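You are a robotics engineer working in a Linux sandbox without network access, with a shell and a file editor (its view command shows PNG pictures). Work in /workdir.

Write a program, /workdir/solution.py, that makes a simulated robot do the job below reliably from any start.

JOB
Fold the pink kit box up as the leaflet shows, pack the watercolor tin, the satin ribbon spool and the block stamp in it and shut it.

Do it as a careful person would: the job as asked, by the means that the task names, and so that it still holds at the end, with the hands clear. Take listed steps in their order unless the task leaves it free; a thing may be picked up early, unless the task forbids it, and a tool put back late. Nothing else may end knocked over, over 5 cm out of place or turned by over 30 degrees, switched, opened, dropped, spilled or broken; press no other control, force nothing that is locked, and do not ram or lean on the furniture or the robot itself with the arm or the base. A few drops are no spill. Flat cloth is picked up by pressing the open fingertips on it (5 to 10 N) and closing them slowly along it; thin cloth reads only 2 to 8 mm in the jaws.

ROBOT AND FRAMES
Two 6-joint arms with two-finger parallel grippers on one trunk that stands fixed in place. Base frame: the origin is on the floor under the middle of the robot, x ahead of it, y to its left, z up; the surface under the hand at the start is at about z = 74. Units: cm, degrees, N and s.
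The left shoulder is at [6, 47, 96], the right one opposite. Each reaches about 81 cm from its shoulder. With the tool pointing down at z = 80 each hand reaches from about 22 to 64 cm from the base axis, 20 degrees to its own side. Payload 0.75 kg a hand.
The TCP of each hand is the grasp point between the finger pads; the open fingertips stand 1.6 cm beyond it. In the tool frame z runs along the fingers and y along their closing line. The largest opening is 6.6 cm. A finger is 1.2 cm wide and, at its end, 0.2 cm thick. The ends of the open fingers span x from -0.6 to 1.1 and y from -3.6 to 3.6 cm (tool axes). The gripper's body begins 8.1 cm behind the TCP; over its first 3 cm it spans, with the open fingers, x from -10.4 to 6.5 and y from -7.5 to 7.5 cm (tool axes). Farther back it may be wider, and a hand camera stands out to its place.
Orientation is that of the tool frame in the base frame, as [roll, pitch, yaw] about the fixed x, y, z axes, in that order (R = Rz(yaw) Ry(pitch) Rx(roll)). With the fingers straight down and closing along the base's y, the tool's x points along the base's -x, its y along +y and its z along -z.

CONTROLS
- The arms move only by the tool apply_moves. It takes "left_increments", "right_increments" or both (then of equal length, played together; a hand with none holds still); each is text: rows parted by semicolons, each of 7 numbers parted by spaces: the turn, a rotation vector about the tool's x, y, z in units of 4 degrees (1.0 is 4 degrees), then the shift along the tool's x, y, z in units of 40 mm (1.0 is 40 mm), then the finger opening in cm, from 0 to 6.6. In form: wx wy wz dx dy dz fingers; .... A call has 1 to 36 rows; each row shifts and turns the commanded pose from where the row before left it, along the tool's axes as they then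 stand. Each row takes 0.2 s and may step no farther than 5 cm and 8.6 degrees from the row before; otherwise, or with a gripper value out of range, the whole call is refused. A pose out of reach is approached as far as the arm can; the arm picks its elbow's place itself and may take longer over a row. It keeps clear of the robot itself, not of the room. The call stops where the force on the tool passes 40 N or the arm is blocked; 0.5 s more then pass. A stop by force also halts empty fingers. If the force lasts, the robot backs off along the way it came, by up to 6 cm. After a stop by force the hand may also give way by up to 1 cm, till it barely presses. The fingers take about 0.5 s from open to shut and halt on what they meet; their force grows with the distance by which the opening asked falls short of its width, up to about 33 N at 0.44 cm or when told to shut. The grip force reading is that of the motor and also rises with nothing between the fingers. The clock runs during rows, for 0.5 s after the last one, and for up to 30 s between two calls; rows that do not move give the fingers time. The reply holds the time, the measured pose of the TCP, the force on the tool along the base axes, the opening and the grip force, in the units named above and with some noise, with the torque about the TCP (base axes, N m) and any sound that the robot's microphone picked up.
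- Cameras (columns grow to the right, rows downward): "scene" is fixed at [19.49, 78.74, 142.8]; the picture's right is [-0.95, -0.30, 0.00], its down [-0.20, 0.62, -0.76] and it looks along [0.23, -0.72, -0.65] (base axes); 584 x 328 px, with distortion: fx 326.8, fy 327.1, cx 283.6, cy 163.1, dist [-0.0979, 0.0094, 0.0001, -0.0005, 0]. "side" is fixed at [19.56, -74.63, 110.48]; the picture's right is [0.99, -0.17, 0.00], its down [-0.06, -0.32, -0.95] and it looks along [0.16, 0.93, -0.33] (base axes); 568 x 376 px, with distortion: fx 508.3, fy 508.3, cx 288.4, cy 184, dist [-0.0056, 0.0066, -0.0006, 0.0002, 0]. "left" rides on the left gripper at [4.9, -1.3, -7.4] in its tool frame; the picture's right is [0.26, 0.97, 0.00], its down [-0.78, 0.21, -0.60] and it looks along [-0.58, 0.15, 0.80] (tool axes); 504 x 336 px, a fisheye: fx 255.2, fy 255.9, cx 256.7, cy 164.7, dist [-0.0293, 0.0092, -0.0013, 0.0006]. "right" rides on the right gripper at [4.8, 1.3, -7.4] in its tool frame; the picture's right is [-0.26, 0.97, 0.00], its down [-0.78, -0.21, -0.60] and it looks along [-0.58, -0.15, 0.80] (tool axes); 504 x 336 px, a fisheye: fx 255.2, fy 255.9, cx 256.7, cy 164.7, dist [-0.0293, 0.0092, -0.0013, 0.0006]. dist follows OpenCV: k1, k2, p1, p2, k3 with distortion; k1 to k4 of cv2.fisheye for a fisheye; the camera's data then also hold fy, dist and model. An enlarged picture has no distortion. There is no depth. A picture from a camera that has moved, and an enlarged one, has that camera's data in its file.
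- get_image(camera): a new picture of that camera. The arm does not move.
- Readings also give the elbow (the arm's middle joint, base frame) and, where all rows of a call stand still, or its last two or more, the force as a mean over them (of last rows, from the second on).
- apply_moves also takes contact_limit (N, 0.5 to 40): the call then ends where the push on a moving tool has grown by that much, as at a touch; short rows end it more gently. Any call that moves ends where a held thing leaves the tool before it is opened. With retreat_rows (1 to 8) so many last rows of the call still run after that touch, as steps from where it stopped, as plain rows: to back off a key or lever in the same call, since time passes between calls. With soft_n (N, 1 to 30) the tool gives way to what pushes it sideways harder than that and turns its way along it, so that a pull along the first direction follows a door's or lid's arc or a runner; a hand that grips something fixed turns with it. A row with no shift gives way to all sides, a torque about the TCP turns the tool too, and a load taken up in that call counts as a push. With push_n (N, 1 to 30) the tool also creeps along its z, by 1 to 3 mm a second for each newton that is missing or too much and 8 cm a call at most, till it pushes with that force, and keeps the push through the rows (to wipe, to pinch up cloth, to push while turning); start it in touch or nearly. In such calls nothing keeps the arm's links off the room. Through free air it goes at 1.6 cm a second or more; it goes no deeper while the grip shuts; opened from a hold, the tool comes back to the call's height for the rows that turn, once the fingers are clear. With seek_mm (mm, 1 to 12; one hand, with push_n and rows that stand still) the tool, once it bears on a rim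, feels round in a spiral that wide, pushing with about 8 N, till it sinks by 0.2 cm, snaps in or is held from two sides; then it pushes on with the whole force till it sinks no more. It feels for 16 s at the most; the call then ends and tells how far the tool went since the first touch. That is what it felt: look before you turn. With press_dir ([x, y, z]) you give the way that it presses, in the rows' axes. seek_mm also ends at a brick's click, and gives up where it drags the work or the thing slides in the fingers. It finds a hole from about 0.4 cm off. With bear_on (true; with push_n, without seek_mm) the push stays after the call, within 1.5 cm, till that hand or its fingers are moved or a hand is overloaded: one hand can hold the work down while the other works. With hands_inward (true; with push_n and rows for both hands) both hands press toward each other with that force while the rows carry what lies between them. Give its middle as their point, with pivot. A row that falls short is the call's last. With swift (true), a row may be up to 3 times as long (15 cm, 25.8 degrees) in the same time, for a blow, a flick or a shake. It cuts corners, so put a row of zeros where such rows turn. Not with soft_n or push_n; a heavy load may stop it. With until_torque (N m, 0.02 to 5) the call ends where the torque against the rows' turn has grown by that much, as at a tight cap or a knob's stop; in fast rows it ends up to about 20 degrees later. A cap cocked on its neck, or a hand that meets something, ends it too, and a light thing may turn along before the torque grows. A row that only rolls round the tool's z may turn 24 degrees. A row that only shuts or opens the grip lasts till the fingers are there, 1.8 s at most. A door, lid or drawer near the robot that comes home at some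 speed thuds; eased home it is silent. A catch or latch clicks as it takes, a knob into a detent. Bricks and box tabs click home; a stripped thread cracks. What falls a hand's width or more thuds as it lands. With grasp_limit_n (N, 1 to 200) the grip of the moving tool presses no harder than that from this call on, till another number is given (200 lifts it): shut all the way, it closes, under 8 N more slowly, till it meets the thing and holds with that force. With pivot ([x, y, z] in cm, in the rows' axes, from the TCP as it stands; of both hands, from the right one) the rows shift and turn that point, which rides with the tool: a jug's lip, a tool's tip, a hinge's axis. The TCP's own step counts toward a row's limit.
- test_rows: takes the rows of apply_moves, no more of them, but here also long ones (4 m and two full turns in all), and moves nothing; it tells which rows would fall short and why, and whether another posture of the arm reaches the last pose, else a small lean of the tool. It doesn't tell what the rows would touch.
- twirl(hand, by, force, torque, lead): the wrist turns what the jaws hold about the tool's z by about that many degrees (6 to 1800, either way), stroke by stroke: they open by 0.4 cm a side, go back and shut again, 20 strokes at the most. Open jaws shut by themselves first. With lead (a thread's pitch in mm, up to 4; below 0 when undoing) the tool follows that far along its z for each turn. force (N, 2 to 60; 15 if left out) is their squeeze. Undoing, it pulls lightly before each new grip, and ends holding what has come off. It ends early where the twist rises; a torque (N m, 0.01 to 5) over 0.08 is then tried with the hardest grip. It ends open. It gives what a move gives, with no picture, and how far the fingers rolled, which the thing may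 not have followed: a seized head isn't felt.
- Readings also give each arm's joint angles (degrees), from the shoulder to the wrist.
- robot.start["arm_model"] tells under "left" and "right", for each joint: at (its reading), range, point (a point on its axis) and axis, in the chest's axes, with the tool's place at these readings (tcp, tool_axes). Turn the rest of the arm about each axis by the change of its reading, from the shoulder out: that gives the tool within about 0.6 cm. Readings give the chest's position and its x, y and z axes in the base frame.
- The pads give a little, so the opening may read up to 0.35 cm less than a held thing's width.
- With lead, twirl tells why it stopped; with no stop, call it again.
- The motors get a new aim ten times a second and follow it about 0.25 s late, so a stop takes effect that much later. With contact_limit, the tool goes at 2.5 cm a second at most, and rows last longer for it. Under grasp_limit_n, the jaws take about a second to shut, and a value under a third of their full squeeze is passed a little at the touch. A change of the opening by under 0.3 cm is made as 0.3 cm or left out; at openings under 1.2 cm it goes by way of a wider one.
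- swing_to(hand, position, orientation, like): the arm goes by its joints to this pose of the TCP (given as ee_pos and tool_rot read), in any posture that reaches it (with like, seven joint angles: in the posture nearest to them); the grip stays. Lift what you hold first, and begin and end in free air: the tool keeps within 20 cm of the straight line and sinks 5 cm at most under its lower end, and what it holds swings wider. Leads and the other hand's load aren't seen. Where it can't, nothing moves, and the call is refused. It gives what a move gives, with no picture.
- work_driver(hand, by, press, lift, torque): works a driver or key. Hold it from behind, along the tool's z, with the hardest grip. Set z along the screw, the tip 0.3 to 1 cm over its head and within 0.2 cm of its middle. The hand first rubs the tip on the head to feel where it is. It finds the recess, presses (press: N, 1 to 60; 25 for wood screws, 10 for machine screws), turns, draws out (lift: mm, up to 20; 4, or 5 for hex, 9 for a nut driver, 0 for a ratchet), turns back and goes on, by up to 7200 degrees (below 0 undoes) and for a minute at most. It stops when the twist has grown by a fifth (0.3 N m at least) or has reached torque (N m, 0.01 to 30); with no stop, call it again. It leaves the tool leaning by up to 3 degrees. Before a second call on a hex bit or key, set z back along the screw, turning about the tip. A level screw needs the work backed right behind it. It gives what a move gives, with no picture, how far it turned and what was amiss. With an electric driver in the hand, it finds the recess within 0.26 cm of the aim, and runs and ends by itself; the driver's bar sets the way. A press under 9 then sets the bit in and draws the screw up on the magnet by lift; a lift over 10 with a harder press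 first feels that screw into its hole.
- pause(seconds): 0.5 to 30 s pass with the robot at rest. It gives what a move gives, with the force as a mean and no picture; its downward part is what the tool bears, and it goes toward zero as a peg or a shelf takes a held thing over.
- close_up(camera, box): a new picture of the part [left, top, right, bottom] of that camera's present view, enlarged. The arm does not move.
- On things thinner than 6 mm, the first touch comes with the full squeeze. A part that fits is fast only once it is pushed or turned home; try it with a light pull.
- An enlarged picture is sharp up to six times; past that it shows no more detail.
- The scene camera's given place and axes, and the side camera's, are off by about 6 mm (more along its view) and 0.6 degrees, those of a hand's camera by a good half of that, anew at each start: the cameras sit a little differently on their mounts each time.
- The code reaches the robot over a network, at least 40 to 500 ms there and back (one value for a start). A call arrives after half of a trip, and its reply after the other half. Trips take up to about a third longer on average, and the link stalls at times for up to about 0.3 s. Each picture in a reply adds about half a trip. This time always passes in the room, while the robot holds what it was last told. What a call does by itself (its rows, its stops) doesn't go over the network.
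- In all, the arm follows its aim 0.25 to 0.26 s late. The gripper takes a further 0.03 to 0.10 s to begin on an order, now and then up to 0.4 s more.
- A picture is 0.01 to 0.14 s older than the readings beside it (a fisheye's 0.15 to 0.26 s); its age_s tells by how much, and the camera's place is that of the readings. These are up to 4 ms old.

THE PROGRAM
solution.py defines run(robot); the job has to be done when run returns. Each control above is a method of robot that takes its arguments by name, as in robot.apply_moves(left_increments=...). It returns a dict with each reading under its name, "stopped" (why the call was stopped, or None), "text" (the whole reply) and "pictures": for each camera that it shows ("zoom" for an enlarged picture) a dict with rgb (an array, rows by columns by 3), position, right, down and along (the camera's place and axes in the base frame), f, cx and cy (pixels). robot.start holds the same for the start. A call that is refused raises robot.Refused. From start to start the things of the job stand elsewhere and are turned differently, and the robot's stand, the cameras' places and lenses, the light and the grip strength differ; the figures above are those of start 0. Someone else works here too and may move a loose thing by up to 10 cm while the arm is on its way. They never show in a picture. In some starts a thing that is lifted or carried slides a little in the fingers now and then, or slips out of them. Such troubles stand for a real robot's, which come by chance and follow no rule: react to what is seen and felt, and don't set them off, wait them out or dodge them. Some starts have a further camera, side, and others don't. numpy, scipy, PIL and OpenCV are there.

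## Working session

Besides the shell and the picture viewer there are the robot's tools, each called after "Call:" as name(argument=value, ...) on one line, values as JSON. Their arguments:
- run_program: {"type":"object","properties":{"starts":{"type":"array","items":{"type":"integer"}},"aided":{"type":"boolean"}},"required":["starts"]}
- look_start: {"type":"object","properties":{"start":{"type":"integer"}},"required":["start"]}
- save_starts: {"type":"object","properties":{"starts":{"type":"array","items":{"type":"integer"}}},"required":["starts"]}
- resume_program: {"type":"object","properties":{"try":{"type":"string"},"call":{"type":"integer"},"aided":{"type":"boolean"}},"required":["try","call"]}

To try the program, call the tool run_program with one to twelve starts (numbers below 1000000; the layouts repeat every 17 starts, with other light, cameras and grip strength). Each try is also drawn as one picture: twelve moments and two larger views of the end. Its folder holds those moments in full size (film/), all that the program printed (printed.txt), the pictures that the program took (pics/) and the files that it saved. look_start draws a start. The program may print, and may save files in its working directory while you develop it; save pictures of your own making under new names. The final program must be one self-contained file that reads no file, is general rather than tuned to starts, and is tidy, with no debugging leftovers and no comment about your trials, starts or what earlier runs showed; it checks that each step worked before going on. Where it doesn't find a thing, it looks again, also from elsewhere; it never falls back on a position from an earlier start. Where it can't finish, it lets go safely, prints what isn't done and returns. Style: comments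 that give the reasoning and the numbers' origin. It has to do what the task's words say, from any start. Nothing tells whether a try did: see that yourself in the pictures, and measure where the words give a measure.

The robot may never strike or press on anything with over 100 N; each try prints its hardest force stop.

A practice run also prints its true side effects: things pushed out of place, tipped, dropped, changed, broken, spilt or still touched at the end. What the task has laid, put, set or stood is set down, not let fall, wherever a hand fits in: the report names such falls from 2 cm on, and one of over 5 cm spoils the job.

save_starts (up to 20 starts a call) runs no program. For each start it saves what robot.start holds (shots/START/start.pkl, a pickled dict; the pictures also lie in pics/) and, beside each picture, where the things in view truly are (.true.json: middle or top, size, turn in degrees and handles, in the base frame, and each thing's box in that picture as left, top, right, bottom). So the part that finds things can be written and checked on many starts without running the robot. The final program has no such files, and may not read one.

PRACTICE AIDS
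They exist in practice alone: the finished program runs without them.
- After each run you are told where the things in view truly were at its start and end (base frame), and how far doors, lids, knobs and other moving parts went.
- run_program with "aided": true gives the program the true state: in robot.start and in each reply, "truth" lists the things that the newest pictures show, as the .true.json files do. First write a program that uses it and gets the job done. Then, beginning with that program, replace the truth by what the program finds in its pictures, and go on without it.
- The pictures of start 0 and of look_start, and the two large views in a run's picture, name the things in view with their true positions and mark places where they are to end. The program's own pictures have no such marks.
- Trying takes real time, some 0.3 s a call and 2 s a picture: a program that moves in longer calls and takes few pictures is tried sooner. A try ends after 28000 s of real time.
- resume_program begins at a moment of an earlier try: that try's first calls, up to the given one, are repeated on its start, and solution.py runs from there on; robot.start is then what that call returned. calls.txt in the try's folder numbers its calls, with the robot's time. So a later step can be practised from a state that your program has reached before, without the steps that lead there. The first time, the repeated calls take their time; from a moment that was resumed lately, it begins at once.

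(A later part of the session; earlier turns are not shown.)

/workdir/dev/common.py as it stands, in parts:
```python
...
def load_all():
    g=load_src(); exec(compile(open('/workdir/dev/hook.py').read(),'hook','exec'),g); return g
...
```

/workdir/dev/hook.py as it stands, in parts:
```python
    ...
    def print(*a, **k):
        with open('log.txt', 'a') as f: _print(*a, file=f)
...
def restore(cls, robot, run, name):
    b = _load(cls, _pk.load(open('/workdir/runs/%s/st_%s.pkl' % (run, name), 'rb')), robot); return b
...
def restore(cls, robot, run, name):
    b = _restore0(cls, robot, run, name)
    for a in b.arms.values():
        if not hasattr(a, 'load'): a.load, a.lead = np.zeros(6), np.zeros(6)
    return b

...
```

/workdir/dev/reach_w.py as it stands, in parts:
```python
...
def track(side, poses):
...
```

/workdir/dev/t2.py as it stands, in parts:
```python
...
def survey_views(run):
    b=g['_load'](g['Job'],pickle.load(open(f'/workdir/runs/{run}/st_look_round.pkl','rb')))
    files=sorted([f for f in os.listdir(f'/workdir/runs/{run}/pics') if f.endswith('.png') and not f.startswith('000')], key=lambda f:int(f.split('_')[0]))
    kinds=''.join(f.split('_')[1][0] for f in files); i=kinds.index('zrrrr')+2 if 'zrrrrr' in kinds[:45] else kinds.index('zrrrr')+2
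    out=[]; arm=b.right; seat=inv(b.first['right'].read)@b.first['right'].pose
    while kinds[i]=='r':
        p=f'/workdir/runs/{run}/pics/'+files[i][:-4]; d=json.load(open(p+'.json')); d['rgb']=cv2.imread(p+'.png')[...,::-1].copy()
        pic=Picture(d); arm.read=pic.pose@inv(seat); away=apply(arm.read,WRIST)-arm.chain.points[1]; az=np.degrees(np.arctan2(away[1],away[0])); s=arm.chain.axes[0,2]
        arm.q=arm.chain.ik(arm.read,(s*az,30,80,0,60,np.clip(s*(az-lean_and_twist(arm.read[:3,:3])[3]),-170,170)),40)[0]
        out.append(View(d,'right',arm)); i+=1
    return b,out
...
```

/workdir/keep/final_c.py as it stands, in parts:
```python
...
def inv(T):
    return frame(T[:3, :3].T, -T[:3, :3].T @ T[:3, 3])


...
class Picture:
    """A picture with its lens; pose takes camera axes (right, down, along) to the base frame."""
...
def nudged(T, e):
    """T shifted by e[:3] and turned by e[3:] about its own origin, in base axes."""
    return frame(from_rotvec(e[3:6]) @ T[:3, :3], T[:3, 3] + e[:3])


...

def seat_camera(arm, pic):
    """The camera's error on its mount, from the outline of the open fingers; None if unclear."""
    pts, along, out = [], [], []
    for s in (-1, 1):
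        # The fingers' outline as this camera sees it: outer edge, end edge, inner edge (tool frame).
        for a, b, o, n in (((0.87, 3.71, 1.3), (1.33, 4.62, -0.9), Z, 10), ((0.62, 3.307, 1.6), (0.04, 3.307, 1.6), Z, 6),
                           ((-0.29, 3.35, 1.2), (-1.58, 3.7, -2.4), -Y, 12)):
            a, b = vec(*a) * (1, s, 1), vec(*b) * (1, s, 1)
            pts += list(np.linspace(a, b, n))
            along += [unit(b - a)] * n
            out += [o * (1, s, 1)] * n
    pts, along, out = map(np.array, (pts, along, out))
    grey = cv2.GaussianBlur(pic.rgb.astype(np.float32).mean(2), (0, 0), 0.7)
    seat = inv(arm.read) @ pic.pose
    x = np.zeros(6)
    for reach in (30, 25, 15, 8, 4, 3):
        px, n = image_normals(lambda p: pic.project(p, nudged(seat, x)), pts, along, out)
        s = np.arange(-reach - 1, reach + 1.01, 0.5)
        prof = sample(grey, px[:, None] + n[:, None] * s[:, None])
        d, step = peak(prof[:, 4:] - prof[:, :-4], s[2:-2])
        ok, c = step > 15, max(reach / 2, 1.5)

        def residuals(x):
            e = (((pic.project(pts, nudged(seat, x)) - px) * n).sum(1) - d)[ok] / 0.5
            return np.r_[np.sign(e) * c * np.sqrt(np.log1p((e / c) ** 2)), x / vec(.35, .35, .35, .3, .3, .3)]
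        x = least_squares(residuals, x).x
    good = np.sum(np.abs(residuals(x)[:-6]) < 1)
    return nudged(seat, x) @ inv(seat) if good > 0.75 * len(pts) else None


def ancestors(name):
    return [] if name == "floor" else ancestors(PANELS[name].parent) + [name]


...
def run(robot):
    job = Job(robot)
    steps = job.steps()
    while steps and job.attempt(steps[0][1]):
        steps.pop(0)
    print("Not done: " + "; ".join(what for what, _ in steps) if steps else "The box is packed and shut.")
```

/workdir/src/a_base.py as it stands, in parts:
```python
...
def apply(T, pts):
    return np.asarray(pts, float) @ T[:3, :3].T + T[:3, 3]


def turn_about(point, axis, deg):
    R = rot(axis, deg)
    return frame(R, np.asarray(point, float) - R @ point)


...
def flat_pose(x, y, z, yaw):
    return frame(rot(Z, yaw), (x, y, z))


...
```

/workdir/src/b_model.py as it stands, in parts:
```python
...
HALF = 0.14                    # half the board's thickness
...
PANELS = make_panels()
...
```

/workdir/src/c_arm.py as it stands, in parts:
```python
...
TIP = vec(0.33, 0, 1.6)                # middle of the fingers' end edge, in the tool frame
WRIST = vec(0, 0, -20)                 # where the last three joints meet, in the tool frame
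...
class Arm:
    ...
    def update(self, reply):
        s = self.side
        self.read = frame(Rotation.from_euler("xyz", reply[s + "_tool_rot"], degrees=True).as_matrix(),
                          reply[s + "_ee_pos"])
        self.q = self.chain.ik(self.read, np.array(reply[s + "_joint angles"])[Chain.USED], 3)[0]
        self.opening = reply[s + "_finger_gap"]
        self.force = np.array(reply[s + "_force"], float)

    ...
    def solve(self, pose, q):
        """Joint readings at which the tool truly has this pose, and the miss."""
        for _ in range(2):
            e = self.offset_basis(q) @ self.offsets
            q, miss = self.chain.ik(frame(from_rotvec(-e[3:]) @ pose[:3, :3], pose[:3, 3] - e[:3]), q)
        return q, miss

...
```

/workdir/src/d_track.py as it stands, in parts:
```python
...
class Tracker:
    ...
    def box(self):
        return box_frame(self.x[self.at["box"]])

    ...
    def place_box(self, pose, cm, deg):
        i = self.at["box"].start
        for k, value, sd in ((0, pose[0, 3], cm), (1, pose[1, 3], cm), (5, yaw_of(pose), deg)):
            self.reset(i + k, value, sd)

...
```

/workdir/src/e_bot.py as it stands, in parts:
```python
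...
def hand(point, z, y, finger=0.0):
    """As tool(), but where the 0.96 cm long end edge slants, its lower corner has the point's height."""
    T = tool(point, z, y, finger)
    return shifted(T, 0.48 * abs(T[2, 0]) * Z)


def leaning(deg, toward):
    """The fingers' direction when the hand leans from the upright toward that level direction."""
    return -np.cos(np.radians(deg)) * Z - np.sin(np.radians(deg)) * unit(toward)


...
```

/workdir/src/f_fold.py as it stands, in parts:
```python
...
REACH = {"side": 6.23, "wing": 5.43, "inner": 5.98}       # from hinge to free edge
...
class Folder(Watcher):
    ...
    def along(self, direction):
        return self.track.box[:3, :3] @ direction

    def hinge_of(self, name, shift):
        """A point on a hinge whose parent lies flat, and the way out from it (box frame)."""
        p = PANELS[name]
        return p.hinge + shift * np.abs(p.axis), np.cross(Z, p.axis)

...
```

View /workdir/runs/101_start280/pics/000_right.png

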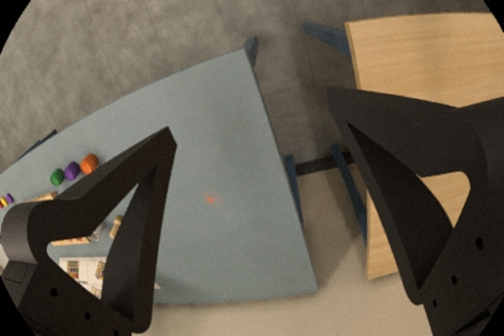

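```bash
cd /workdir; ls dev; sed -n 1,60p dev/pic.py; ls shots | tr '\n' ' '; ls runs/101_start280/pics | sed -n 1,40p | tr '\n' ' '; sed -n 1,200p src/a_base.py | grep -n -A45 "^class Picture"
```

```text
an_cal.py
an_cal2.py
an_cal3.py
an_k.py
body.py
cal.pkl
cfg.py
common.py
dry.py
ds.py
ds2.py
ds3.py
ds4.py
ds5.py
ds6.py
ds7.py
faults.py
fing0.py
fing1.py
fit0.py
geo0.py
holdopt.py
hook.py
it0.py
it1.py
l1.py
lay.py
lint.py
mont.py
peek.py
pic.py
plan_view.py
reach_w.py
reach_w2.py
reach_w3.py
rect0.py
strip.py
t1.py
t2.py
t3.py
t4.py
t5.py
v0.py
v1.py
v2.py
v3.py
x1.py
x2.py
x3.py
x4.py
x5.py
x6.py
x_cal.py
y1.py
y2.py
y2_roll.py
z1.py
z2.py
z3.py
z4.py
z5.py
import sys, os
# pic.py run call... -> file names of the pictures taken at these calls
run=sys.argv[1]; L=[l.split() for l in open(f'/workdir/runs/{run}/calls.txt') if l[:1].isdigit()]
calls=[int(l[0]) for l in L if l[3] in ('get_image','close_up')]
files=sorted([f for f in os.listdir(f'/workdir/runs/{run}/pics') if f.endswith('.png') and not f.startswith('000')], key=lambda f:int(f.split('_')[0]))
m=dict(zip(calls,files[-len(calls):]))
print(' '.join(f'/workdir/runs/{run}/pics/'+m[int(c)] for c in sys.argv[2:]))
0 1 10 100 1000 1001 1002 1003 101 102 103 11 12 13 14 15 16 2 3 4 5 50000 50001 50002 50003 6 7 777777 777778 777779 777780 8 9 999990 999991 999992 999993 000_left.json 000_left.png 000_right.json 000_right.png 000_scene.json 000_scene.png 000_side.json 000_side.png 003_zoom.json 003_zoom.png 004_zoom.json 004_zoom.png 005_left.json 005_left.png 006_right.json 006_right.png 008_zoom.json 008_zoom.png 010_zoom.json 010_zoom.png 011_left.json 011_left.png 013_zoom.json 013_zoom.png 015_zoom.json 015_zoom.png 016_left.json 016_left.png 018_zoom.json 018_zoom.png 020_zoom.json 020_zoom.png 021_left.json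 021_left.png 025_zoom.json 025_zoom.png 026_zoom.json 026_zoom.png 027_right.json 027_right.png 106:class Picture:
107-    """A picture with its lens; pose takes camera axes (right, down, along) to the base frame."""
108-
109-    def __init__(self, data):
110-        self.rgb = np.asarray(data["rgb"])
111-        self.h, self.w = self.rgb.shape[:2]
112-        u, _, vt = np.linalg.svd(np.array([data["right"], data["down"], data["along"]], float).T)
113-        self.pose = frame(u @ vt, data["position"])
114-        self.f = vec(data["f"], data.get("fy", data["f"]))
115-        self.c = vec(data["cx"], data["cy"])
116-        self.fisheye = data.get("model") == "fisheye"
117-        self.dist = np.array(data["dist"], float) if data.get("dist") is not None else None
118-
119-    def project(self, pts, pose=None):
120-        """Pixels of points; those behind the lens or past its valid field land far outside."""
121-        P = apply(inv(self.pose if pose is None else pose), pts)
122-        rho = np.maximum(np.hypot(P[..., 0], P[..., 1]), 1e-9)
123-        theta = np.arctan2(rho, P[..., 2])
124-        if self.fisheye:
125-            k, t2 = self.dist, theta ** 2
126-            xy = P[..., :2] * (theta * (1 + t2 * (k[0] + t2 * (k[1] + t2 * (k[2] + t2 * k[3])))) / rho)[..., None]
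127-        else:
128-            xy = P[..., :2] / np.maximum(P[..., 2:], 1e-3)
129-            if self.dist is not None:
130-                xy = self._distort(np.clip(xy, -1.6, 1.6))
131-        return np.where((theta < 1.4)[..., None], xy * self.f + self.c, -1e4)
132-
133-    def _distort(self, xy):
134-        k1, k2, p1, p2, k3 = self.dist
135-        x, y = xy[..., 0], xy[..., 1]
136-        r2 = x * x + y * y
137-        g = 1 + r2 * (k1 + r2 * (k2 + r2 * k3))
138-        return np.stack([x * g + 2 * p1 * x * y + p2 * (r2 + 2 * x * x),
139-                         y * g + p1 * (r2 + 2 * y * y) + 2 * p2 * x * y], -1)
140-
141-    def rays(self, px, pose=None):
142-        xy = (np.asarray(px, float) - self.c) / self.f
143-        if self.fisheye:
144-            rho = np.maximum(np.hypot(xy[..., 0], xy[..., 1]), 1e-9)
145-            k, theta = self.dist, rho.copy()
146-            for _ in range(8):
147-                t2 = theta ** 2
148-                theta = rho / (1 + t2 * (k[0] + t2 * (k[1] + t2 * (k[2] + t2 * k[3]))))
149-            d = np.concatenate([xy * (np.sin(theta) / rho)[..., None], np.cos(theta)[..., None]], -1)
150-        else:
151-            und = xy.copy()
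```

```bash
cd /workdir; cat dev/common.py | head -30; cat > dev/seat.py <<'EOF'
import sys, glob, json, pickle, os, numpy as np, cv2
exec(open('/workdir/keep/final_c.py').read())
np.set_printoptions(precision=2, suppress=True, linewidth=220)
src = open('/workdir/keep/final_c.py').read()
code = src[src.index('def seat_camera'):src.index('def ancestors')].replace('seat = inv(arm.read) @ pic.pose', 'seat = arm').replace(
  "return nudged(seat, x) @ inv(seat) if good > 0.75 * len(pts) else None", "return x, good / len(pts), np.median(step)")
exec(code)
def load(f):
    d = json.load(open(f[:-4] + '.json')); d['rgb'] = cv2.imread(f)[..., ::-1]; return Picture(d)
def one(run):
    s = pickle.load(open(run + '/st_look_round.pkl', 'rb')); out = []
    for side in ('left', 'right'):
        v = s['first'][side]; seat = inv(v['read']) @ v['pose']
        files = sorted(glob.glob(run + '/pics/*_%s.png' % side))[:7]
        R = [seat_camera(seat, load(f)) for f in files]
        X = np.array([r[0] for r in R]); g = np.array([r[1] for r in R]); med = np.median(X[g > 0.8], 0)
        out.append('%s %-5s good %s |dx| %s first-med %s' % (run[5:], side, g, np.linalg.norm(X[:, :3] - med[:3], axis=1), (X[0] - med)))
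    return '\n'.join(out)
from multiprocessing import Pool
with Pool(8) as p: print('\n'.join(p.map(one, sorted(glob.glob('runs/101_start*') + glob.glob('runs/099_start*')))))
EOF
python3 dev/seat.py
```

```text
import sys, json, pickle, glob, os
sys.path.insert(0,'/workdir')
def load_src(upto=None):
    g={}
    for f in sorted(glob.glob('/workdir/src/*.py')):
        exec(compile(open(f).read(),f,'exec'),g)
        if upto and upto in f: break
    return g
import cv2, numpy as np
def load_pic(path,Picture):
    path=path[:-4] if path.endswith('.png') else path
    d=json.load(open(path+'.json')); d['rgb']=cv2.imread(path+'.png')[...,::-1].copy()
    return Picture(d)
def truth_of(s):
    T={}
    for c in ['scene','left','right','side']:
        f=f'/workdir/shots/{s}/pics/000_{c}.true.json'
        if os.path.exists(f):
            for t in json.load(open(f))['things']: T[t['name']]=t
    return T
def start_of(s): return pickle.load(open(f'/workdir/shots/{s}/start.pkl','rb'))
def load_all():
    g=load_src(); exec(compile(open('/workdir/dev/hook.py').read(),'hook','exec'),g); return g
def load_snap(g,path):
    name,pd,d=pickle.load(open(path,'rb'))
    g['TRUTH'].clear(); b=g['_load'](g['Packer'],d)
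    return name,g['_view'](name,pd,b),b
099_start255 left  good [1.   1.   0.98 1.   1.   1.   0.16] |dx| [0.   0.   0.01 0.   0.   0.   1.61] first-med [ 0.    0.    0.    0.01 -0.03  0.  ]
099_start255 right good [1.   1.   1.   1.   0.98 1.   1.  ] |dx| [0.   0.   0.   0.   0.01 0.   0.01] first-med [-0.   -0.    0.   -0.02  0.    0.  ]
099_start256 left  good [1.   1.   1.   1.   1.   1.   0.16] |dx| [0.   0.   0.01 0.   0.   0.01 1.79] first-med [ 0.   -0.    0.   -0.01 -0.03 -0.01]
099_start256 right good [0.98 0.98 1.   1.   1.   0.98 0.98] |dx| [0.   0.   0.   0.   0.01 0.   0.01] first-med [ 0.   -0.   -0.   -0.02  0.   -0.01]
099_start257 left  good [1.   1.   0.98 1.   1.   1.   1.  ] |dx| [0.   0.   0.01 0.   0.   0.   0.01] first-med [ 0.   -0.   -0.   -0.01  0.    0.  ]
099_start257 right good [1.   1.   0.96 0.96 0.98 1.   1.  ] |dx| [0.   0.01 0.   0.   0.01 0.   0.01] first-med [ 0.   -0.    0.   -0.03  0.01 -0.  ]
099_start258 left  good [0.91 1.   1.   1.   1.   1.   0.12] |dx| [0.01 0.   0.   0.   0.   0.   2.06] first-med [-0.   -0.01 -0.01 -0.02  0.03 -0.05]
099_start258 right good [1.   1.   1.   1.   0.98 1.   1.  ] |dx| [0.   0.   0.   0.   0.   0.   0.01] first-med [-0.   -0.   -0.   -0.02  0.01 -0.01]
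099_start259 left  good [0.95 0.98 1.   1.   1.   0.98 0.  ] |dx| [0.02 0.01 0.   0.   0.   0.01 0.64] first-med [ 0.01 -0.02  0.   -0.11 -0.06 -0.04]
099_start259 right good [1.   1.   0.98 0.98 1.   1.   1.  ] |dx| [0.   0.01 0.01 0.   0.   0.   0.01] first-med [ 0.   -0.    0.   -0.02 -0.   -0.  ]
099_start260 left  good [0.98 1.   0.96 1.   1.   1.   0.  ] |dx| [0.01 0.   0.01 0.   0.   0.   0.83] first-med [ 0.01  0.01  0.    0.02 -0.07  0.01]
099_start260 right good [1.   0.98 1.   1.   0.98 1.   1.  ] |dx| [0.   0.01 0.   0.   0.   0.01 0.  ] first-med [-0.    0.    0.    0.01  0.    0.01]
099_start262 left  good [1.  1.  1.  1.  1.  1.  0.2] |dx| [0.   0.   0.   0.   0.01 0.   1.53] first-med [ 0.   -0.   -0.   -0.01  0.   -0.01]
099_start262 right good [1.   1.   1.   1.   1.   0.98 1.  ] |dx| [0.01 0.   0.01 0.01 0.   0.01 0.  ] first-med [ 0.   -0.01  0.   -0.02 -0.01 -0.  ]
099_start263 left  good [1.   1.   1.   1.   1.   1.   0.14] |dx| [0.   0.   0.01 0.01 0.   0.   3.48] first-med [-0.    0.    0.    0.01  0.    0.  ]
099_start263 right good [1.   0.96 0.98 1.   1.   0.98 0.96] |dx| [0.01 0.01 0.   0.01 0.   0.01 0.  ] first-med [ 0.    0.    0.    0.   -0.03  0.02]
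099_start265 left  good [1.   1.   1.   1.   1.   1.   0.02] |dx| [0.01 0.   0.   0.   0.   0.01 0.76] first-med [ 0.   -0.01  0.   -0.04 -0.03 -0.01]
099_start265 right good [0.98 0.98 1.   1.   1.   1.   0.98] |dx| [0.01 0.01 0.01 0.01 0.   0.   0.01] first-med [-0.    0.    0.   -0.   -0.    0.02]
099_start266 left  good [1.   1.   1.   1.   1.   0.98 0.  ] |dx| [0.   0.01 0.   0.   0.   0.01 0.16] first-med [-0.   -0.    0.   -0.01  0.01 -0.01]
099_start266 right good [0.98 0.98 0.98 0.98 1.   0.98 1.  ] |dx| [0.01 0.   0.01 0.   0.   0.01 0.  ] first-med [-0.   -0.01 -0.   -0.04  0.   -0.01]
099_start268 left  good [1.   1.   1.   0.98 1.   1.   0.98] |dx| [0.   0.01 0.01 0.01 0.01 0.   0.01] first-med [ 0.    0.    0.   -0.01  0.    0.  ]
099_start268 right good [0.98 1.   1.   0.98 1.   1.   0.98] |dx| [0.03 0.01 0.01 0.01 0.01 0.   0.  ] first-med [ 0.01 -0.03 -0.01 -0.15 -0.04 -0.09]
099_start274 left  good [1. 1. 1. 1. 1. 1. 1.] |dx| [0.01 0.   0.   0.   0.   0.   0.  ] first-med [ 0.   -0.    0.   -0.02 -0.02  0.  ]
099_start274 right good [0.98 1.   0.98 1.   1.   1.   0.98] |dx| [0.   0.   0.   0.   0.   0.   0.01] first-med [-0.  0.  0.  0.  0.  0.]
101_start241 left  good [1.   0.98 1.   1.   1.   1.   0.  ] |dx| [0.01 0.   0.   0.   0.   0.01 0.54] first-med [ 0.    0.01  0.    0.04 -0.02  0.03]
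101_start241 right good [1.   0.98 1.   1.   1.   1.   1.  ] |dx| [0. 0. 0. 0. 0. 0. 0.] first-med [ 0.   -0.    0.   -0.01 -0.    0.  ]
101_start272 left  good [1.   1.   1.   1.   1.   0.98 0.18] |dx| [0.   0.   0.01 0.   0.   0.   1.78] first-med [ 0.    0.   -0.    0.02 -0.01  0.01]
101_start272 right good [1.   1.   1.   0.98 1.   1.   0.98] |dx| [0.   0.   0.   0.   0.01 0.01 0.01] first-med [-0.    0.    0.   -0.    0.    0.01]
101_start279 left  good [1.   1.   1.   1.   1.   1.   0.12] |dx| [0.   0.   0.   0.   0.   0.   1.94] first-med [ 0.    0.    0.    0.01 -0.    0.  ]
101_start279 right good [0.86 0.98 1.   0.98 1.   1.   1.  ] |dx| [0.01 0.   0.01 0.01 0.01 0.01 0.02] first-med [ 0.01 -0.01 -0.   -0.06 -0.04 -0.01]
101_start280 left  good [1.   1.   1.   1.   1.   1.   0.14] |dx| [0.01 0.   0.   0.   0.   0.   1.99] first-med [ 0.   -0.01  0.   -0.03 -0.01 -0.01]
101_start280 right good [0.64 1.   0.98 0.98 1.   0.95 0.98] |dx| [0.06 0.   0.01 0.   0.   0.   0.01] first-med [ 0.01  0.03  0.05  0.21 -0.17  0.08]
101_start282 left  good [1.  1.  1.  1.  1.  1.  0.2] |dx| [0.   0.   0.01 0.   0.   0.   1.38] first-med [ 0.   -0.   -0.   -0.02 -0.   -0.01]
101_start282 right good [0.84 0.98 1.   0.96 1.   1.   0.98] |dx| [0.01 0.01 0.   0.   0.   0.   0.01] first-med [-0.01  0.01  0.    0.04  0.06  0.02]
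101_start287 left  good [1.   0.98 1.   1.   1.   0.98 0.29] |dx| [0.01 0.01 0.01 0.01 0.   0.01 1.93] first-med [ 0.    0.01 -0.    0.02 -0.01  0.01]
101_start287 right good [0.98 0.98 1.   0.98 1.   1.   0.98] |dx| [0.   0.01 0.01 0.   0.   0.   0.01] first-med [ 0.   -0.    0.   -0.01 -0.01 -0.01]
101_start292 left  good [1. 1. 1. 1. 1. 1. 0.] |dx| [0.   0.01 0.01 0.01 0.   0.   0.46] first-med [-0.   -0.    0.   -0.01  0.   -0.01]
101_start292 right good [1.   1.   0.95 1.   1.   1.   0.98] |dx| [0.   0.   0.02 0.01 0.01 0.   0.  ] first-med [ 0.    0.    0.    0.   -0.01  0.02]
101_start294 left  good [1. 1. 1. 1. 1. 1. 0.] |dx| [0.   0.   0.01 0.01 0.01 0.   0.46] first-med [-0.    0.   -0.   -0.01  0.02  0.  ]
101_start294 right good [1.   0.95 1.   1.   1.   1.   0.95] |dx| [0.   0.01 0.   0.   0.   0.   0.01] first-med [ 0.   -0.    0.   -0.   -0.02 -0.01]
101_start295 left  good [1. 1. 1. 1. 1. 1. 0.] |dx| [0.02 0.01 0.   0.   0.   0.01 0.35] first-med [-0.   -0.02  0.   -0.09  0.   -0.04]
101_start295 right good [1.   0.96 0.98 0.96 1.   1.   1.  ] |dx| [0.   0.01 0.01 0.01 0.01 0.01 0.  ] first-med [ 0.    0.   -0.    0.    0.01  0.02]
101_start297 left  good [1.   1.   1.   1.   1.   1.   0.11] |dx| [0.01 0.   0.01 0.01 0.   0.01 1.89] first-med [ 0.01 -0.    0.   -0.04 -0.03  0.  ]
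101_start297 right good [0.93 0.96 0.98 1.   0.96 0.98 0.98] |dx| [0.01 0.01 0.   0.01 0.01 0.01 0.01] first-med [-0.01  0.    0.    0.02  0.03  0.02]
101_start301 left  good [1.   1.   1.   1.   1.   1.   0.18] |dx| [0.01 0.   0.   0.01 0.   0.   1.31] first-med [-0.   -0.    0.   -0.04  0.01 -0.01]
101_start301 right good [0.88 1.   1.   1.   1.   1.   0.98] |dx| [0.01 0.01 0.01 0.   0.01 0.   0.  ] first-med [ 0.01 -0.01  0.   -0.05 -0.06 -0.  ]
101_start304 left  good [1.   0.98 1.   1.   1.   0.98 0.  ] |dx| [0.01 0.01 0.   0.01 0.   0.02 0.13] first-med [-0.    0.   -0.    0.01  0.04 -0.  ]
101_start304 right good [0.88 0.98 1.   1.   1.   1.   0.98] |dx| [0.01 0.01 0.   0.01 0.   0.   0.01] first-med [ 0.   -0.01 -0.   -0.05 -0.   -0.02]
```

```bash
cd /workdir; grep -B8 -A8 "cannot be made out" runs/101_start241/log.txt | cut -c1-200; echo; cat runs/101_start*/log.txt | grep -E "see\[" | awk '{print $2}' | sort | uniq -c | head -24 | tr '\n' ';'; echo; grep -E "see\[[0-9]+\] 0\.[456][0-9]" runs/101_start*/log.txt | cut -c10-170 | head -40
```

```text
   . measured wings 93.71190099334379 96.17364201647459 box [40.0, 3.9, 74.1] -6.0 tilt 0 
MARK crease_wings call 420 t=882.5 box [40.0, 3.9, 74.1] -6.0 tilt 0 
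   see[426] 0.58 [39.5, 5.4] 4.0 err [ 0.31 -0.03  0.12] lid=-0.7  
   see[432] 0.55 [39.6, 4.9] 0.0 err [ 0.35 -0.07  0.24]   
   . hooked back box [39.9, 4.7, 77.6] 0.0 tilt 11 back=3.3
   . raised back box [39.6, 4.8, 74.6] 0.0 tilt 1 back=88.3 lid=7.2
   see[444] 0.60 [39.6, 4.8] 1.0 err [ 0.33 -0.11 -0.27] backearL=87.2 backearR=87.1 lid=0.1  
   see[451] 0.43 [39.2, -3.2] 0.0 err [0.18 0.28 0.06] back=38.3  
Trouble: the box cannot be made out
   TROUBLE at call 451 box [39.2, -3.2, 75.0] 0.0 tilt 2 
   left tip [ 0.45 37.54 20.22] gap 0.0 F [ 1.5  0.  -5. ] q [  -8.    8.  118.   58.   76. -122.]
   right tip [-0.33 -6.74  2.  ] gap 0.89 F [-0.8 -0.8  2.1] q [49. 43. 79. -3. 61. 43.]
   see[464] 0.93 [38.9, -3.5] 0.0 err [ 0.27  0.13 -0.39] front=89.6 inner=95.7 !! backearL 102 not 87
MARK open_for_packing call 477 t=980.8 box [38.8, -3.4, 74.1] 0.0 tilt 0 
   see[489] 0.76 [38.8, -3.4] 0.0 err [ 0.42  0.05 -0.36]   
   move right spool [ 50.47 -34.14] lean 8 -> [41.98  0.18] 69 ([41.9, 0.1, 75.1], 56.0, 0) True
   spot[498] stamp 0.72 [0.41 0.15 1.  ] [33.0, -29.0, 74.8]

      1 0.43;      1 0.55;      1 0.56;      1 0.57;      1 0.58;      1 0.60;      3 0.61;      1 0.62;      1 0.63;      2 0.66;      1 0.67;      1 0.68;      2 0.72;      1 0.75;      2 0.76;      2 0.77;      3 0.78;      7 0.79;      2 0.81;      3 0.82;      4 0.83;      3 0.84;      3 0.85;      4 0.86;
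start241/log.txt:   see[410] 0.61 [40.0, 4.0] -5.0 err [ 0.19 -0.04 -0.45] back=7.8 lid=-1.5 wingL=61.2 !! wingL 67 not 61, flap 72 not 56
start241/log.txt:   see[426] 0.58 [39.5, 5.4] 4.0 err [ 0.31 -0.03  0.12] lid=-0.7  
start241/log.txt:   see[432] 0.55 [39.6, 4.9] 0.0 err [ 0.35 -0.07  0.24]   
start241/log.txt:   see[444] 0.60 [39.6, 4.8] 1.0 err [ 0.33 -0.11 -0.27] backearL=87.2 backearR=87.1 lid=0.1  
start241/log.txt:   see[451] 0.43 [39.2, -3.2] 0.0 err [0.18 0.28 0.06] back=38.3  
start282/log.txt:   see[355] 0.66 [39.5, 5.6] 2.0 err [0.95 0.79 1.23] front=89.6 !! rim 84 not 90, inner 96 not 90, flap 62 not 56
start282/log.txt:   see[361] 0.61 [39.2, 4.4] -1.0 err [1.17 1.   1.04]  !! rim 84 not 90, inner 96 not 90, flap 67 not 56
start282/log.txt:   see[373] 0.68 [39.2, 4.3] -1.0 err [1.02 0.82 1.86] lid=0.1 !! rim 84 not 90, inner 96 not 90
start282/log.txt:   see[380] 0.57 [38.5, -4.0] -1.0 err [1.46 1.21 2.67] back=36.9 !! rim 84 not 90, inner 96 not 90
start282/log.txt:   see[386] 0.61 [38.0, -4.7] -3.0 err [1.51 1.14 2.84]  !! rim 84 not 90, inner 96 not 90
start287/log.txt:   see[321] 0.67 [40.6, 5.3] 0.0 err [-0.31  0.02  0.24]  !! rim 84 not 94, inner 96 not 86
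start295/log.txt:   see[405] 0.56 [38.3, 4.0] 4.0 err [ 0.78  0.36 -1.51] back=7.4 lid=-1.3 wingR=61.8 !! back 1 not 7
start295/log.txt:   see[419] 0.66 [39.2, 3.9] -4.0 err [ 0.81  0.23 -0.74] back=8.4 wingL=60.9 !! back 1 not 8, wingL 68 not 61
start295/log.txt:   see[435] 0.63 [39.0, 5.2] 5.0 err [ 1.34  0.92 -0.01] lid=-0.8  
start295/log.txt:   see[441] 0.62 [38.6, 4.1] 0.0 err [1.19 1.12 0.58]  !! flap 62 not 56
```

```bash
cd /workdir; for s in 282 295 241; do echo "== $s"; sed -n '/MARK front_wall/,/MARK open_for_packing/p' runs/101_start$s/log.txt | cut -c1-175; done; sed -n '/MARK open_for_packing/,$p' runs/101_start282/log.txt | cut -c1-175
```

```text
== 282
MARK front_wall call 262 t=513.7 box [39.6, 4.5, 74.2] -2.0 tilt 0 sideL=91.2 sideR=91.2 frontearR=89.6 front=89.6 rim=90.6 inner=88.8
   see[267] 0.88 [39.6, 4.5] -2.0 err [0.32 0.33 0.65]  !! rim 84 not 91, inner 96 not 89
   . ear backearR 2.24 box [39.4, 4.5, 74.2] -1.0 tilt 0 backearR=155.0 inner=89.9
   see[280] 0.88 [39.4, 4.5] -1.0 err [0.32 0.25 0.13] backearR=89.3 !! rim 84 not 90, inner 96 not 90
   . ear backearL 2.24 box [39.5, 4.4, 74.2] -2.0 tilt 0 backearL=151.9
   see[287] 0.86 [39.5, 4.4] -2.0 err [0.3  0.24 0.77] backearL=87.3 !! rim 84 not 91, inner 96 not 90
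MARK back_ears call 287 t=575.4 box [39.5, 4.4, 74.2] -2.0 tilt 0 
   . hooked back box [39.7, 3.9, 75.9] -2.0 tilt 10 back=-1.8? lid=2.1
   . raised back box [39.4, 4.3, 74.6] -2.0 tilt 3 lid=9.7 flap=3.0
   see[297] 0.89 [39.3, 4.2] -2.0 err [0.29 0.37 0.28] back=34.6 flap=1.4 !! rim 84 not 90, inner 96 not 90
   . bent wingL 0.21 box [39.3, 4.2, 74.2] -2.0 tilt 0 lid=1.5 wingL=109.7
   see[303] 0.88 [39.3, 4.2] -2.0 err [ 0.34  0.38 -0.24] lid=-1.0 wingL=59.7 !! rim 84 not 90, inner 96 not 90
   . bent wingR 0.21 box [39.3, 4.2, 74.1] -3.0 tilt 0 lid=0.6 wingR=110.5
   see[309] 0.87 [39.3, 4.2] -3.0 err [0.36 0.34 0.7 ] wingR=60.1 !! rim 84 not 90, inner 96 not 90
   . bent flap 0.21 box [39.4, 4.2, 74.1] -3.0 tilt 0 flap=98.7
   see[316] 0.87 [39.4, 4.2] -3.0 err [0.27 0.35 0.32] lid=-0.8 flap=56.5 !! rim 84 not 90, inner 96 not 90
MARK bend_lid_parts call 316 t=680.9 box [39.4, 4.2, 74.1] -3.0 tilt 0 
   . over wingR box [37.1, 2.9, 74.1] 12.0 tilt 0 front=90.3 lid=-0.0 wingR=19.3
   see[325] 0.83 [37.2, 2.9] 11.0 err [0.34 0.23 0.53] wingR=37.6 !! rim 84 not 90, inner 96 not 90
   . over wingR box [37.2, 3.0, 74.1] 11.0 tilt 0 back=0.0 wingR=161.0
   see[331] 0.81 [37.2, 3.1] 11.0 err [ 0.44  0.1  -0.12] wingR=95.5 !! rim 84 not 90, inner 96 not 90
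   F[333] fold_over:1404 left 30 [-12.2   7.   26.4] asked [ 1.44  0.27 -4.78] off [-0.08 -0.21  0.41] cmd-q [-1.08  0.57 -0.45  0.08 -0.67  0.38] far 33
   F[334] fold_over:1404 left 32 [-13.1   7.   28.8] asked [ 1.44  0.27 -4.78] off [-0.11 -0.23  0.49] cmd-q [-1.16  0.65 -0.5   0.14 -0.97  0.23] far 33
   F[335] fold_over:1405 left 31 [-11.2   6.1  28.6] asked [ 1.44  0.27 -4.78] off [-0.09 -0.24  0.46] cmd-q [-1.2   0.61 -0.51  0.22 -0.84  0.15] far 33
   . over wingL box [39.2, 3.0, 74.2] -4.0 tilt 0 wingL=44.1
   see[339] 0.86 [39.2, 3.0] -4.0 err [0.33 0.31 0.03] wingL=48.3 !! rim 84 not 90, inner 96 not 90
   . over wingL box [39.2, 3.0, 74.1] -4.0 tilt 0 wingL=163.4
   see[345] 0.84 [39.2, 3.1] -4.0 err [ 0.39  0.24 -0.1 ] wingL=96.9 !! rim 84 not 90, inner 96 not 90, wingL 91 not 97
   see[349] 0.87 [39.2, 3.1] -4.0 err [ 0.38  0.21 -0.1 ]  !! rim 84 not 90, inner 96 not 90
   . measured wings 95.93686717134399 96.72617849717936 box [39.2, 3.1, 74.1] -4.0 tilt 0 
MARK crease_wings call 349 t=776.6 box [39.2, 3.1, 74.1] -4.0 tilt 0 
   see[355] 0.66 [39.5, 5.6] 2.0 err [0.95 0.79 1.23] front=89.6 !! rim 84 not 90, inner 96 not 90, flap 62 not 56
   see[361] 0.61 [39.2, 4.4] -1.0 err [1.17 1.   1.04]  !! rim 84 not 90, inner 96 not 90, flap 67 not 56
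   . hooked back box [39.6, 4.0, 78.1] -1.0 tilt 11 
   . raised back box [39.2, 4.3, 75.3] -1.0 tilt 1 lid=7.2
   see[373] 0.68 [39.2, 4.3] -1.0 err [1.02 0.82 1.86] lid=0.1 !! rim 84 not 90, inner 96 not 90
   see[380] 0.57 [38.5, -4.0] -1.0 err [1.46 1.21 2.67] back=36.9 !! rim 84 not 90, inner 96 not 90
   see[386] 0.61 [38.0, -4.7] -3.0 err [1.51 1.14 2.84]  !! rim 84 not 90, inner 96 not 90
   see[391] 0.92 [38.0, -4.7] -3.0 err [ 0.36  0.   -0.25] rim=89.4 back=33.4 lid=-1.2 !! rim 84 not 89, inner 96 not 90
MARK open_for_packing call 391 t=839.7 box [38.0, -4.7, 74.1] -3.0 tilt 0 
== 295
MARK front_wall call 343 t=778.3 box [39.4, 4.6, 74.2] -1.0 tilt 0 sideL=91.2 frontearR=89.6 front=89.6 rim=84.0 inner=95.3
   . ear backearR 2.17 box [39.4, 4.7, 74.2] -1.0 tilt 0 backearR=155.2 inner=96.1
   . ear backearL 2.23 box [39.6, 4.6, 74.2] -2.0 tilt 0 backearL=151.9
MARK back_ears call 367 t=846.3 box [39.6, 4.6, 74.2] -2.0 tilt 0 
   . hooked back box [39.7, 4.2, 75.6] -2.0 tilt 10 back=-1.9? lid=2.3
   . raised back box [39.5, 4.6, 74.2] -2.0 tilt 0 back=84.7 lid=9.6 flap=3.4
   . bent wingL 0.2 box [39.5, 4.7, 74.2] -2.0 tilt 0 lid=-0.8 wingL=110.7
   . bent wingR 0.2 box [39.6, 4.7, 74.1] -3.0 tilt 0 lid=0.5 wingR=110.6
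   . bent flap 0.2 box [39.6, 4.7, 74.1] -3.0 tilt 0 lid=0.5 flap=98.6
MARK bend_lid_parts call 396 t=961.2 box [39.6, 4.7, 74.1] -3.0 tilt 0 
   . over wingR box [38.3, 4.0, 74.1] 4.0 tilt 0 rim=85.0 back=0.0 lid=-0.0 wingR=95.0
   see[405] 0.56 [38.3, 4.0] 4.0 err [ 0.78  0.36 -1.51] back=7.4 lid=-1.3 wingR=61.8 !! back 1 not 7
   . over wingR box [38.3, 4.0, 74.1] 4.0 tilt 0 back=-0.0 lid=-0.0 wingR=158.2
   . over wingL box [39.2, 3.9, 74.1] -4.0 tilt 0 back=0.6 lid=-0.9 wingL=93.2
   see[419] 0.66 [39.2, 3.9] -4.0 err [ 0.81  0.23 -0.74] back=8.4 wingL=60.9 !! back 1 not 8, wingL 68 not 61
   . over wingL box [39.5, 3.8, 74.1] -5.0 tilt 0 back=0.0 lid=-0.0 wingL=161.5
   . measured wings 94.34642274215322 97.00314277199574 box [39.6, 3.7, 74.1] -6.0 tilt 0 
MARK crease_wings call 429 t=1070.0 box [39.6, 3.7, 74.1] -6.0 tilt 0 
   see[435] 0.63 [39.0, 5.2] 5.0 err [ 1.34  0.92 -0.01] lid=-0.8  
   see[441] 0.62 [38.6, 4.1] 0.0 err [1.19 1.12 0.58]  !! flap 62 not 56
   . hooked back box [39.2, 3.9, 77.9] 0.0 tilt 10 back=3.4?
   . raised back box [38.6, 4.2, 75.3] 0.0 tilt 1 back=85.3 lid=7.1
   see[456] 0.72 [38.2, -4.5] 0.0 err [1.58 1.38 1.3 ] back=37.4  
   see[461] 0.94 [38.3, -4.5] 0.0 err [ 0.74  0.17 -0.62] inner=94.4 back=34.6 lid=-1.1  
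MARK open_for_packing call 461 t=1130.1 box [38.3, -4.5, 74.1] 0.0 tilt 0 
== 241
MARK front_wall call 345 t=648.0 box [39.8, 4.8, 74.2] -1.0 tilt 0 sideL=91.2 frontearL=89.6 sideR=91.2 frontearR=89.6 front=89.6 rim=82.6 inner=96.7
   . ear backearR 2.22 box [39.8, 4.8, 74.2] -1.0 tilt 0 backearR=150.4
   . ear backearL 2.29 box [39.8, 4.8, 74.2] -1.0 tilt 0 backearL=150.3
MARK back_ears call 366 t=705.9 box [39.8, 4.8, 74.2] -1.0 tilt 0 
   . hooked back box [39.8, 4.5, 75.6] -1.0 tilt 11 back=-1.9? lid=1.9
   . raised back box [39.8, 4.7, 74.2] -1.0 tilt 0 back=84.3 lid=9.6 flap=3.3
   . bent wingL 0.18 box [39.8, 4.8, 74.1] -1.0 tilt 0 lid=4.4 wingL=111.2
   . bent wingR 0.18 box [39.8, 4.8, 74.2] -1.0 tilt 0 lid=-1.2 wingR=111.0
   . bent flap 0.18 box [39.8, 4.8, 74.1] -1.0 tilt 0 lid=0.4 flap=98.1
MARK bend_lid_parts call 395 t=811.1 box [39.8, 4.8, 74.1] -1.0 tilt 0 
   . over wingR box [39.2, 4.4, 74.1] 2.0 tilt 0 lid=-0.0 wingR=157.8
   . over wingL box [40.0, 4.0, 74.1] -5.0 tilt 0 front=90.3 back=0.5 wingL=93.2
   see[410] 0.61 [40.0, 4.0] -5.0 err [ 0.19 -0.04 -0.45] back=7.8 lid=-1.5 wingL=61.2 !! wingL 67 not 61, flap 72 not 56
   . over wingL box [40.1, 3.9, 74.1] -6.0 tilt 0 back=0.0 lid=-0.0 wingL=162.0
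   see[416] 0.79 [40.0, 3.9] -6.0 err [ 0.23  0.23 -0.08] rim=84.0 wingL=96.1 !! wingL 91 not 96
   . measured wings 93.71190099334379 96.17364201647459 box [40.0, 3.9, 74.1] -6.0 tilt 0 
MARK crease_wings call 420 t=882.5 box [40.0, 3.9, 74.1] -6.0 tilt 0 
   see[426] 0.58 [39.5, 5.4] 4.0 err [ 0.31 -0.03  0.12] lid=-0.7  
   see[432] 0.55 [39.6, 4.9] 0.0 err [ 0.35 -0.07  0.24]   
   . hooked back box [39.9, 4.7, 77.6] 0.0 tilt 11 back=3.3
   . raised back box [39.6, 4.8, 74.6] 0.0 tilt 1 back=88.3 lid=7.2
   see[444] 0.60 [39.6, 4.8] 1.0 err [ 0.33 -0.11 -0.27] backearL=87.2 backearR=87.1 lid=0.1  
   see[451] 0.43 [39.2, -3.2] 0.0 err [0.18 0.28 0.06] back=38.3  
Trouble: the box cannot be made out
   TROUBLE at call 451 box [39.2, -3.2, 75.0] 0.0 tilt 2 
   left tip [ 0.45 37.54 20.22] gap 0.0 F [ 1.5  0.  -5. ] q [  -8.    8.  118.   58.   76. -122.]
   right tip [-0.33 -6.74  2.  ] gap 0.89 F [-0.8 -0.8  2.1] q [49. 43. 79. -3. 61. 43.]
   see[464] 0.93 [38.9, -3.5] 0.0 err [ 0.27  0.13 -0.39] front=89.6 inner=95.7 !! backearL 102 not 87
MARK open_for_packing call 477 t=980.8 box [38.8, -3.4, 74.1] 0.0 tilt 0 
MARK open_for_packing call 391 t=839.7 box [38.0, -4.7, 74.1] -3.0 tilt 0 
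   see[403] 0.91 [38.0, -4.7] -3.0 err [ 0.36  0.   -0.27]  !! rim 84 not 89, inner 96 not 90
   move right spool [ 46.67 -34.6 ] lean 8 -> [41.36 -1.36] 67 ([41.2, -1.7, 75.1], 135.0, 0) True
   see[420] 0.95 [38.2, -4.8] -3.0 err [ 0.39  0.07 -0.08]  !! rim 84 not 89, inner 96 not 90
   move right stamp [ 40.97 -26.48] lean 0 -> [41.2  -7.56] 87 ([41.4, -7.1, 75.1], -93.0, 0) True
   spot[425] stamp 0.79 [ 0.24 -0.09 -0.  ] [41.4, -7.1, 75.1]
   see[439] 0.93 [38.2, -4.8] -3.0 err [ 0.39  0.08 -0.08]  !! rim 84 not 89, inner 96 not 90
   move right r tin [ 54.07 -24.88] lean 0 -> [35.85 -4.38] 87 ([35.7, -4.4, 75.1], -93.0, 0) True
MARK fill call 444 t=927.0 box [38.2, -4.8, 74.1] -3.0 tilt 0 
   see[448] 0.91 [38.2, -4.8] -3.0 err [ 0.39  0.04 -0.09]  !! rim 84 not 89, inner 96 not 90
   . lid lid 0.9231624381526671 box [38.2, -4.7, 74.1] -3.0 tilt 0 backearL=90.0 backearR=90.0 front=90.4 back=90.4 lid=53.6
   . ready lid box [38.0, -5.2, 74.1] -3.0 tilt 0 front=89.6
   . tuck lid box [38.1, -5.0, 74.1] -3.0 tilt 0 back=84.7 lid=63.9 flap=104.6
   . tuck lid box [38.1, -4.8, 74.1] -3.0 tilt 0 back=86.9 lid=78.6 flap=101.4
   . tuck lid box [38.1, -4.8, 74.1] -3.0 tilt 0 flap=95.6
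   . home lid box [38.1, -4.8, 74.1] -3.0 tilt 0 back=87.8 lid=88.0 flap=91.2
   . pressed lid [-0.04 -0.04 -0.08] box [38.1, -4.8, 74.1] -3.0 tilt 0 lid=91.9 flap=88.0
   see[471] 0.85 [38.1, -4.8] -3.0 err [ 0.31 -0.03  0.23]  !! rim 84 not 89, inner 96 not 90, wingL 90 not 96
MARK shut call 471 t=988.9 box [38.1, -4.8, 74.1] -3.0 tilt 0 
```

```bash
cd /workdir; cat > /tmp/r.py <<'EOF'
import sys; sys.path.insert(0,'/workdir/dev')
from common import *
g=load_all(); globals().update(g)
for run in ('101_start295','101_start297','101_start280','101_start287'):
    b=restore(Job,None,run,'make_ready'); arm=b.right
    P=arm.chain.points
    if run.endswith('295'): print(P, 'max', np.linalg.norm(P[2]-P[1])+np.linalg.norm(P[4]-P[2]))
    for bx,by in ((40.5,6.4),(41.3,6.5),(42.1,6.6),(42.0,7.4),(41,8.2)):
        b.track.place_box(flat_pose(bx,by,74.15,0),1,1)
        name='inner'; hinge,out=b.hinge_of(name,-1.8); y=Y; lean=leaning(18,-X); s=np.sign(np.dot(y,out)); length=REACH['inner']; span=length+.37; axis=PANELS[name].axis
        edge=hinge+(length+0.3)*out-HALF*Z
        flat=b.track.box@turn_about(edge,axis,-2.3)@hand(edge,lean,y,s*span/2)
        inner=TIP-s*span/2*Y
        r=[]
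        for a in (0,30,38,42,46):
            T=turn_about(apply(flat,inner),b.along(axis),a)@flat
            q,m=arm.solve(T,np.array([52,40,93,-25,38,63.]))
            r.append('%d: %.1f q2=%.0f m=%.2f'%(a,np.linalg.norm(apply(T,WRIST)-P[1]),q[2],m))
        print(run[-3:],bx,by,' | '.join(r))
EOF
python3 /tmp/r.py; grep -n -A28 "class Chain" src/*.py | head -70
```

```text
[[  6.   -47.    91.18]
 [  6.   -47.    95.99]
 [ 12.73 -42.53 125.49]
 [ 29.36 -31.47 124.41]
 [ 37.68 -25.94 123.87]
 [ 37.55 -26.04 113.4 ]] max 60.59093232014676
295 40.5 6.4 0: 43.7 q2=98 m=0.00 | 30: 52.7 q2=69 m=0.00 | 38: 55.1 q2=58 m=0.00 | 42: 56.3 q2=52 m=0.00 | 46: 57.4 q2=46 m=0.00
295 41.3 6.5 0: 44.3 q2=97 m=0.00 | 30: 53.2 q2=67 m=0.00 | 38: 55.6 q2=56 m=0.00 | 42: 56.7 q2=50 m=0.00 | 46: 57.9 q2=42 m=0.00
295 42.1 6.6 0: 44.8 q2=95 m=0.00 | 30: 53.7 q2=65 m=0.00 | 38: 56.1 q2=53 m=0.00 | 42: 57.2 q2=47 m=0.00 | 46: 58.3 q2=39 m=0.00
295 42.0 7.4 0: 45.4 q2=93 m=0.00 | 30: 54.3 q2=62 m=0.00 | 38: 56.7 q2=50 m=0.00 | 42: 57.9 q2=42 m=0.00 | 46: 59.0 q2=33 m=2.15
295 41 8.2 0: 45.4 q2=93 m=0.00 | 30: 54.5 q2=61 m=0.00 | 38: 56.9 q2=49 m=0.00 | 42: 58.1 q2=41 m=0.00 | 46: 59.2 q2=31 m=3.10
297 40.5 6.4 0: 43.7 q2=99 m=0.00 | 30: 52.7 q2=71 m=0.00 | 38: 55.1 q2=61 m=0.00 | 42: 56.3 q2=55 m=0.00 | 46: 57.4 q2=49 m=0.00
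297 41.3 6.5 0: 44.2 q2=98 m=0.00 | 30: 53.2 q2=69 m=0.00 | 38: 55.6 q2=59 m=0.00 | 42: 56.7 q2=53 m=0.00 | 46: 57.9 q2=46 m=0.00
297 42.1 6.6 0: 44.8 q2=96 m=0.00 | 30: 53.7 q2=67 m=0.00 | 38: 56.1 q2=56 m=0.00 | 42: 57.2 q2=50 m=0.00 | 46: 58.3 q2=43 m=0.00
297 42.0 7.4 0: 45.4 q2=94 m=0.00 | 30: 54.3 q2=64 m=0.00 | 38: 56.7 q2=53 m=0.00 | 42: 57.8 q2=46 m=0.00 | 46: 59.0 q2=38 m=0.00
297 41 8.2 0: 45.4 q2=94 m=0.00 | 30: 54.5 q2=63 m=0.00 | 38: 56.9 q2=52 m=0.00 | 42: 58.1 q2=45 m=0.00 | 46: 59.2 q2=36 m=0.80
280 40.5 6.4 0: 43.7 q2=100 m=0.00 | 30: 52.7 q2=72 m=0.00 | 38: 55.1 q2=63 m=0.00 | 42: 56.3 q2=58 m=0.00 | 46: 57.4 q2=52 m=0.00
280 41.3 6.5 0: 44.2 q2=98 m=0.00 | 30: 53.2 q2=70 m=0.00 | 38: 55.6 q2=61 m=0.00 | 42: 56.7 q2=55 m=0.00 | 46: 57.9 q2=49 m=0.00
280 42.1 6.6 0: 44.8 q2=97 m=0.00 | 30: 53.7 q2=68 m=0.00 | 38: 56.1 q2=58 m=0.00 | 42: 57.2 q2=53 m=0.00 | 46: 58.3 q2=46 m=0.00
280 42.0 7.4 0: 45.4 q2=95 m=0.00 | 30: 54.3 q2=66 m=0.00 | 38: 56.7 q2=55 m=0.00 | 42: 57.8 q2=49 m=0.00 | 46: 59.0 q2=42 m=0.00
280 41 8.2 0: 45.4 q2=95 m=0.00 | 30: 54.5 q2=65 m=0.00 | 38: 56.9 q2=54 m=0.00 | 42: 58.1 q2=48 m=0.00 | 46: 59.2 q2=40 m=0.00
287 40.5 6.4 0: 43.7 q2=98 m=0.00 | 30: 52.7 q2=69 m=0.00 | 38: 55.1 q2=59 m=0.00 | 42: 56.3 q2=53 m=0.00 | 46: 57.4 q2=47 m=0.00
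287 41.3 6.5 0: 44.3 q2=97 m=0.00 | 30: 53.2 q2=67 m=0.00 | 38: 55.6 q2=57 m=0.00 | 42: 56.8 q2=51 m=0.00 | 46: 57.9 q2=44 m=0.00
287 42.1 6.6 0: 44.9 q2=95 m=0.00 | 30: 53.7 q2=65 m=0.00 | 38: 56.1 q2=55 m=0.00 | 42: 57.2 q2=48 m=0.00 | 46: 58.4 q2=41 m=0.00
287 42.0 7.4 0: 45.4 q2=94 m=0.00 | 30: 54.4 q2=63 m=0.00 | 38: 56.7 q2=51 m=0.00 | 42: 57.9 q2=44 m=0.00 | 46: 59.0 q2=35 m=1.07
287 41 8.2 0: 45.5 q2=93 m=0.00 | 30: 54.5 q2=62 m=0.00 | 38: 56.9 q2=50 m=0.00 | 42: 58.1 q2=42 m=0.00 | 46: 59.3 q2=33 m=2.03
src/a_base.py:166:class Chain:
src/a_base.py-167-    """The six working joints of an arm (the model's third joint is fixed), in the base frame."""
src/a_base.py-168-    USED = [0, 1, 3, 4, 5, 6]
src/a_base.py-169-
src/a_base.py-170-    def __init__(self, start, side):
src/a_base.py-171-        m = start["arm_model"][side]
src/a_base.py-172-        chest = frame(np.array(start["chest axes"], float).T, start["chest position"])
src/a_base.py-173-        self.q0 = np.array(m["at"], float)[self.USED]
src/a_base.py-174-        self.lo, self.hi = np.array(m["range"], float)[self.USED].T
src/a_base.py-175-        self.points = apply(chest, np.array(m["point"], float)[self.USED])
src/a_base.py-176-        self.axes = np.array([unit(chest[:3, :3] @ m["axis"][i]) for i in self.USED])
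src/a_base.py-177-        u, _, vt = np.linalg.svd(np.array(m["tool_axes"], float).T)
src/a_base.py-178-        self.tool0 = chest @ frame(u @ vt, m["tcp"])
src/a_base.py-179-
src/a_base.py-180-    def links(self, q):
src/a_base.py-181-        """Tool pose, and each joint's point and axis."""
src/a_base.py-182-        T, points, axes = np.eye(4), [], []
src/a_base.py-183-        for p, a, d in zip(self.points, self.axes, np.asarray(q) - self.q0):
src/a_base.py-184-            points.append(apply(T, p))
src/a_base.py-185-            axes.append(T[:3, :3] @ a)
src/a_base.py-186-            T = T @ turn_about(p, a, d)
src/a_base.py-187-        return T @ self.tool0, np.array(points), np.array(axes)
src/a_base.py-188-
src/a_base.py-189-    def fk(self, q):
src/a_base.py-190-        return self.links(q)[0]
src/a_base.py-191-
src/a_base.py-192-    def jacobian(self, q):
src/a_base.py-193-        """Tool pose and its change (cm, degrees; base axes) for a degree of each joint."""
src/a_base.py-194-        T, points, axes = self.links(q)
```

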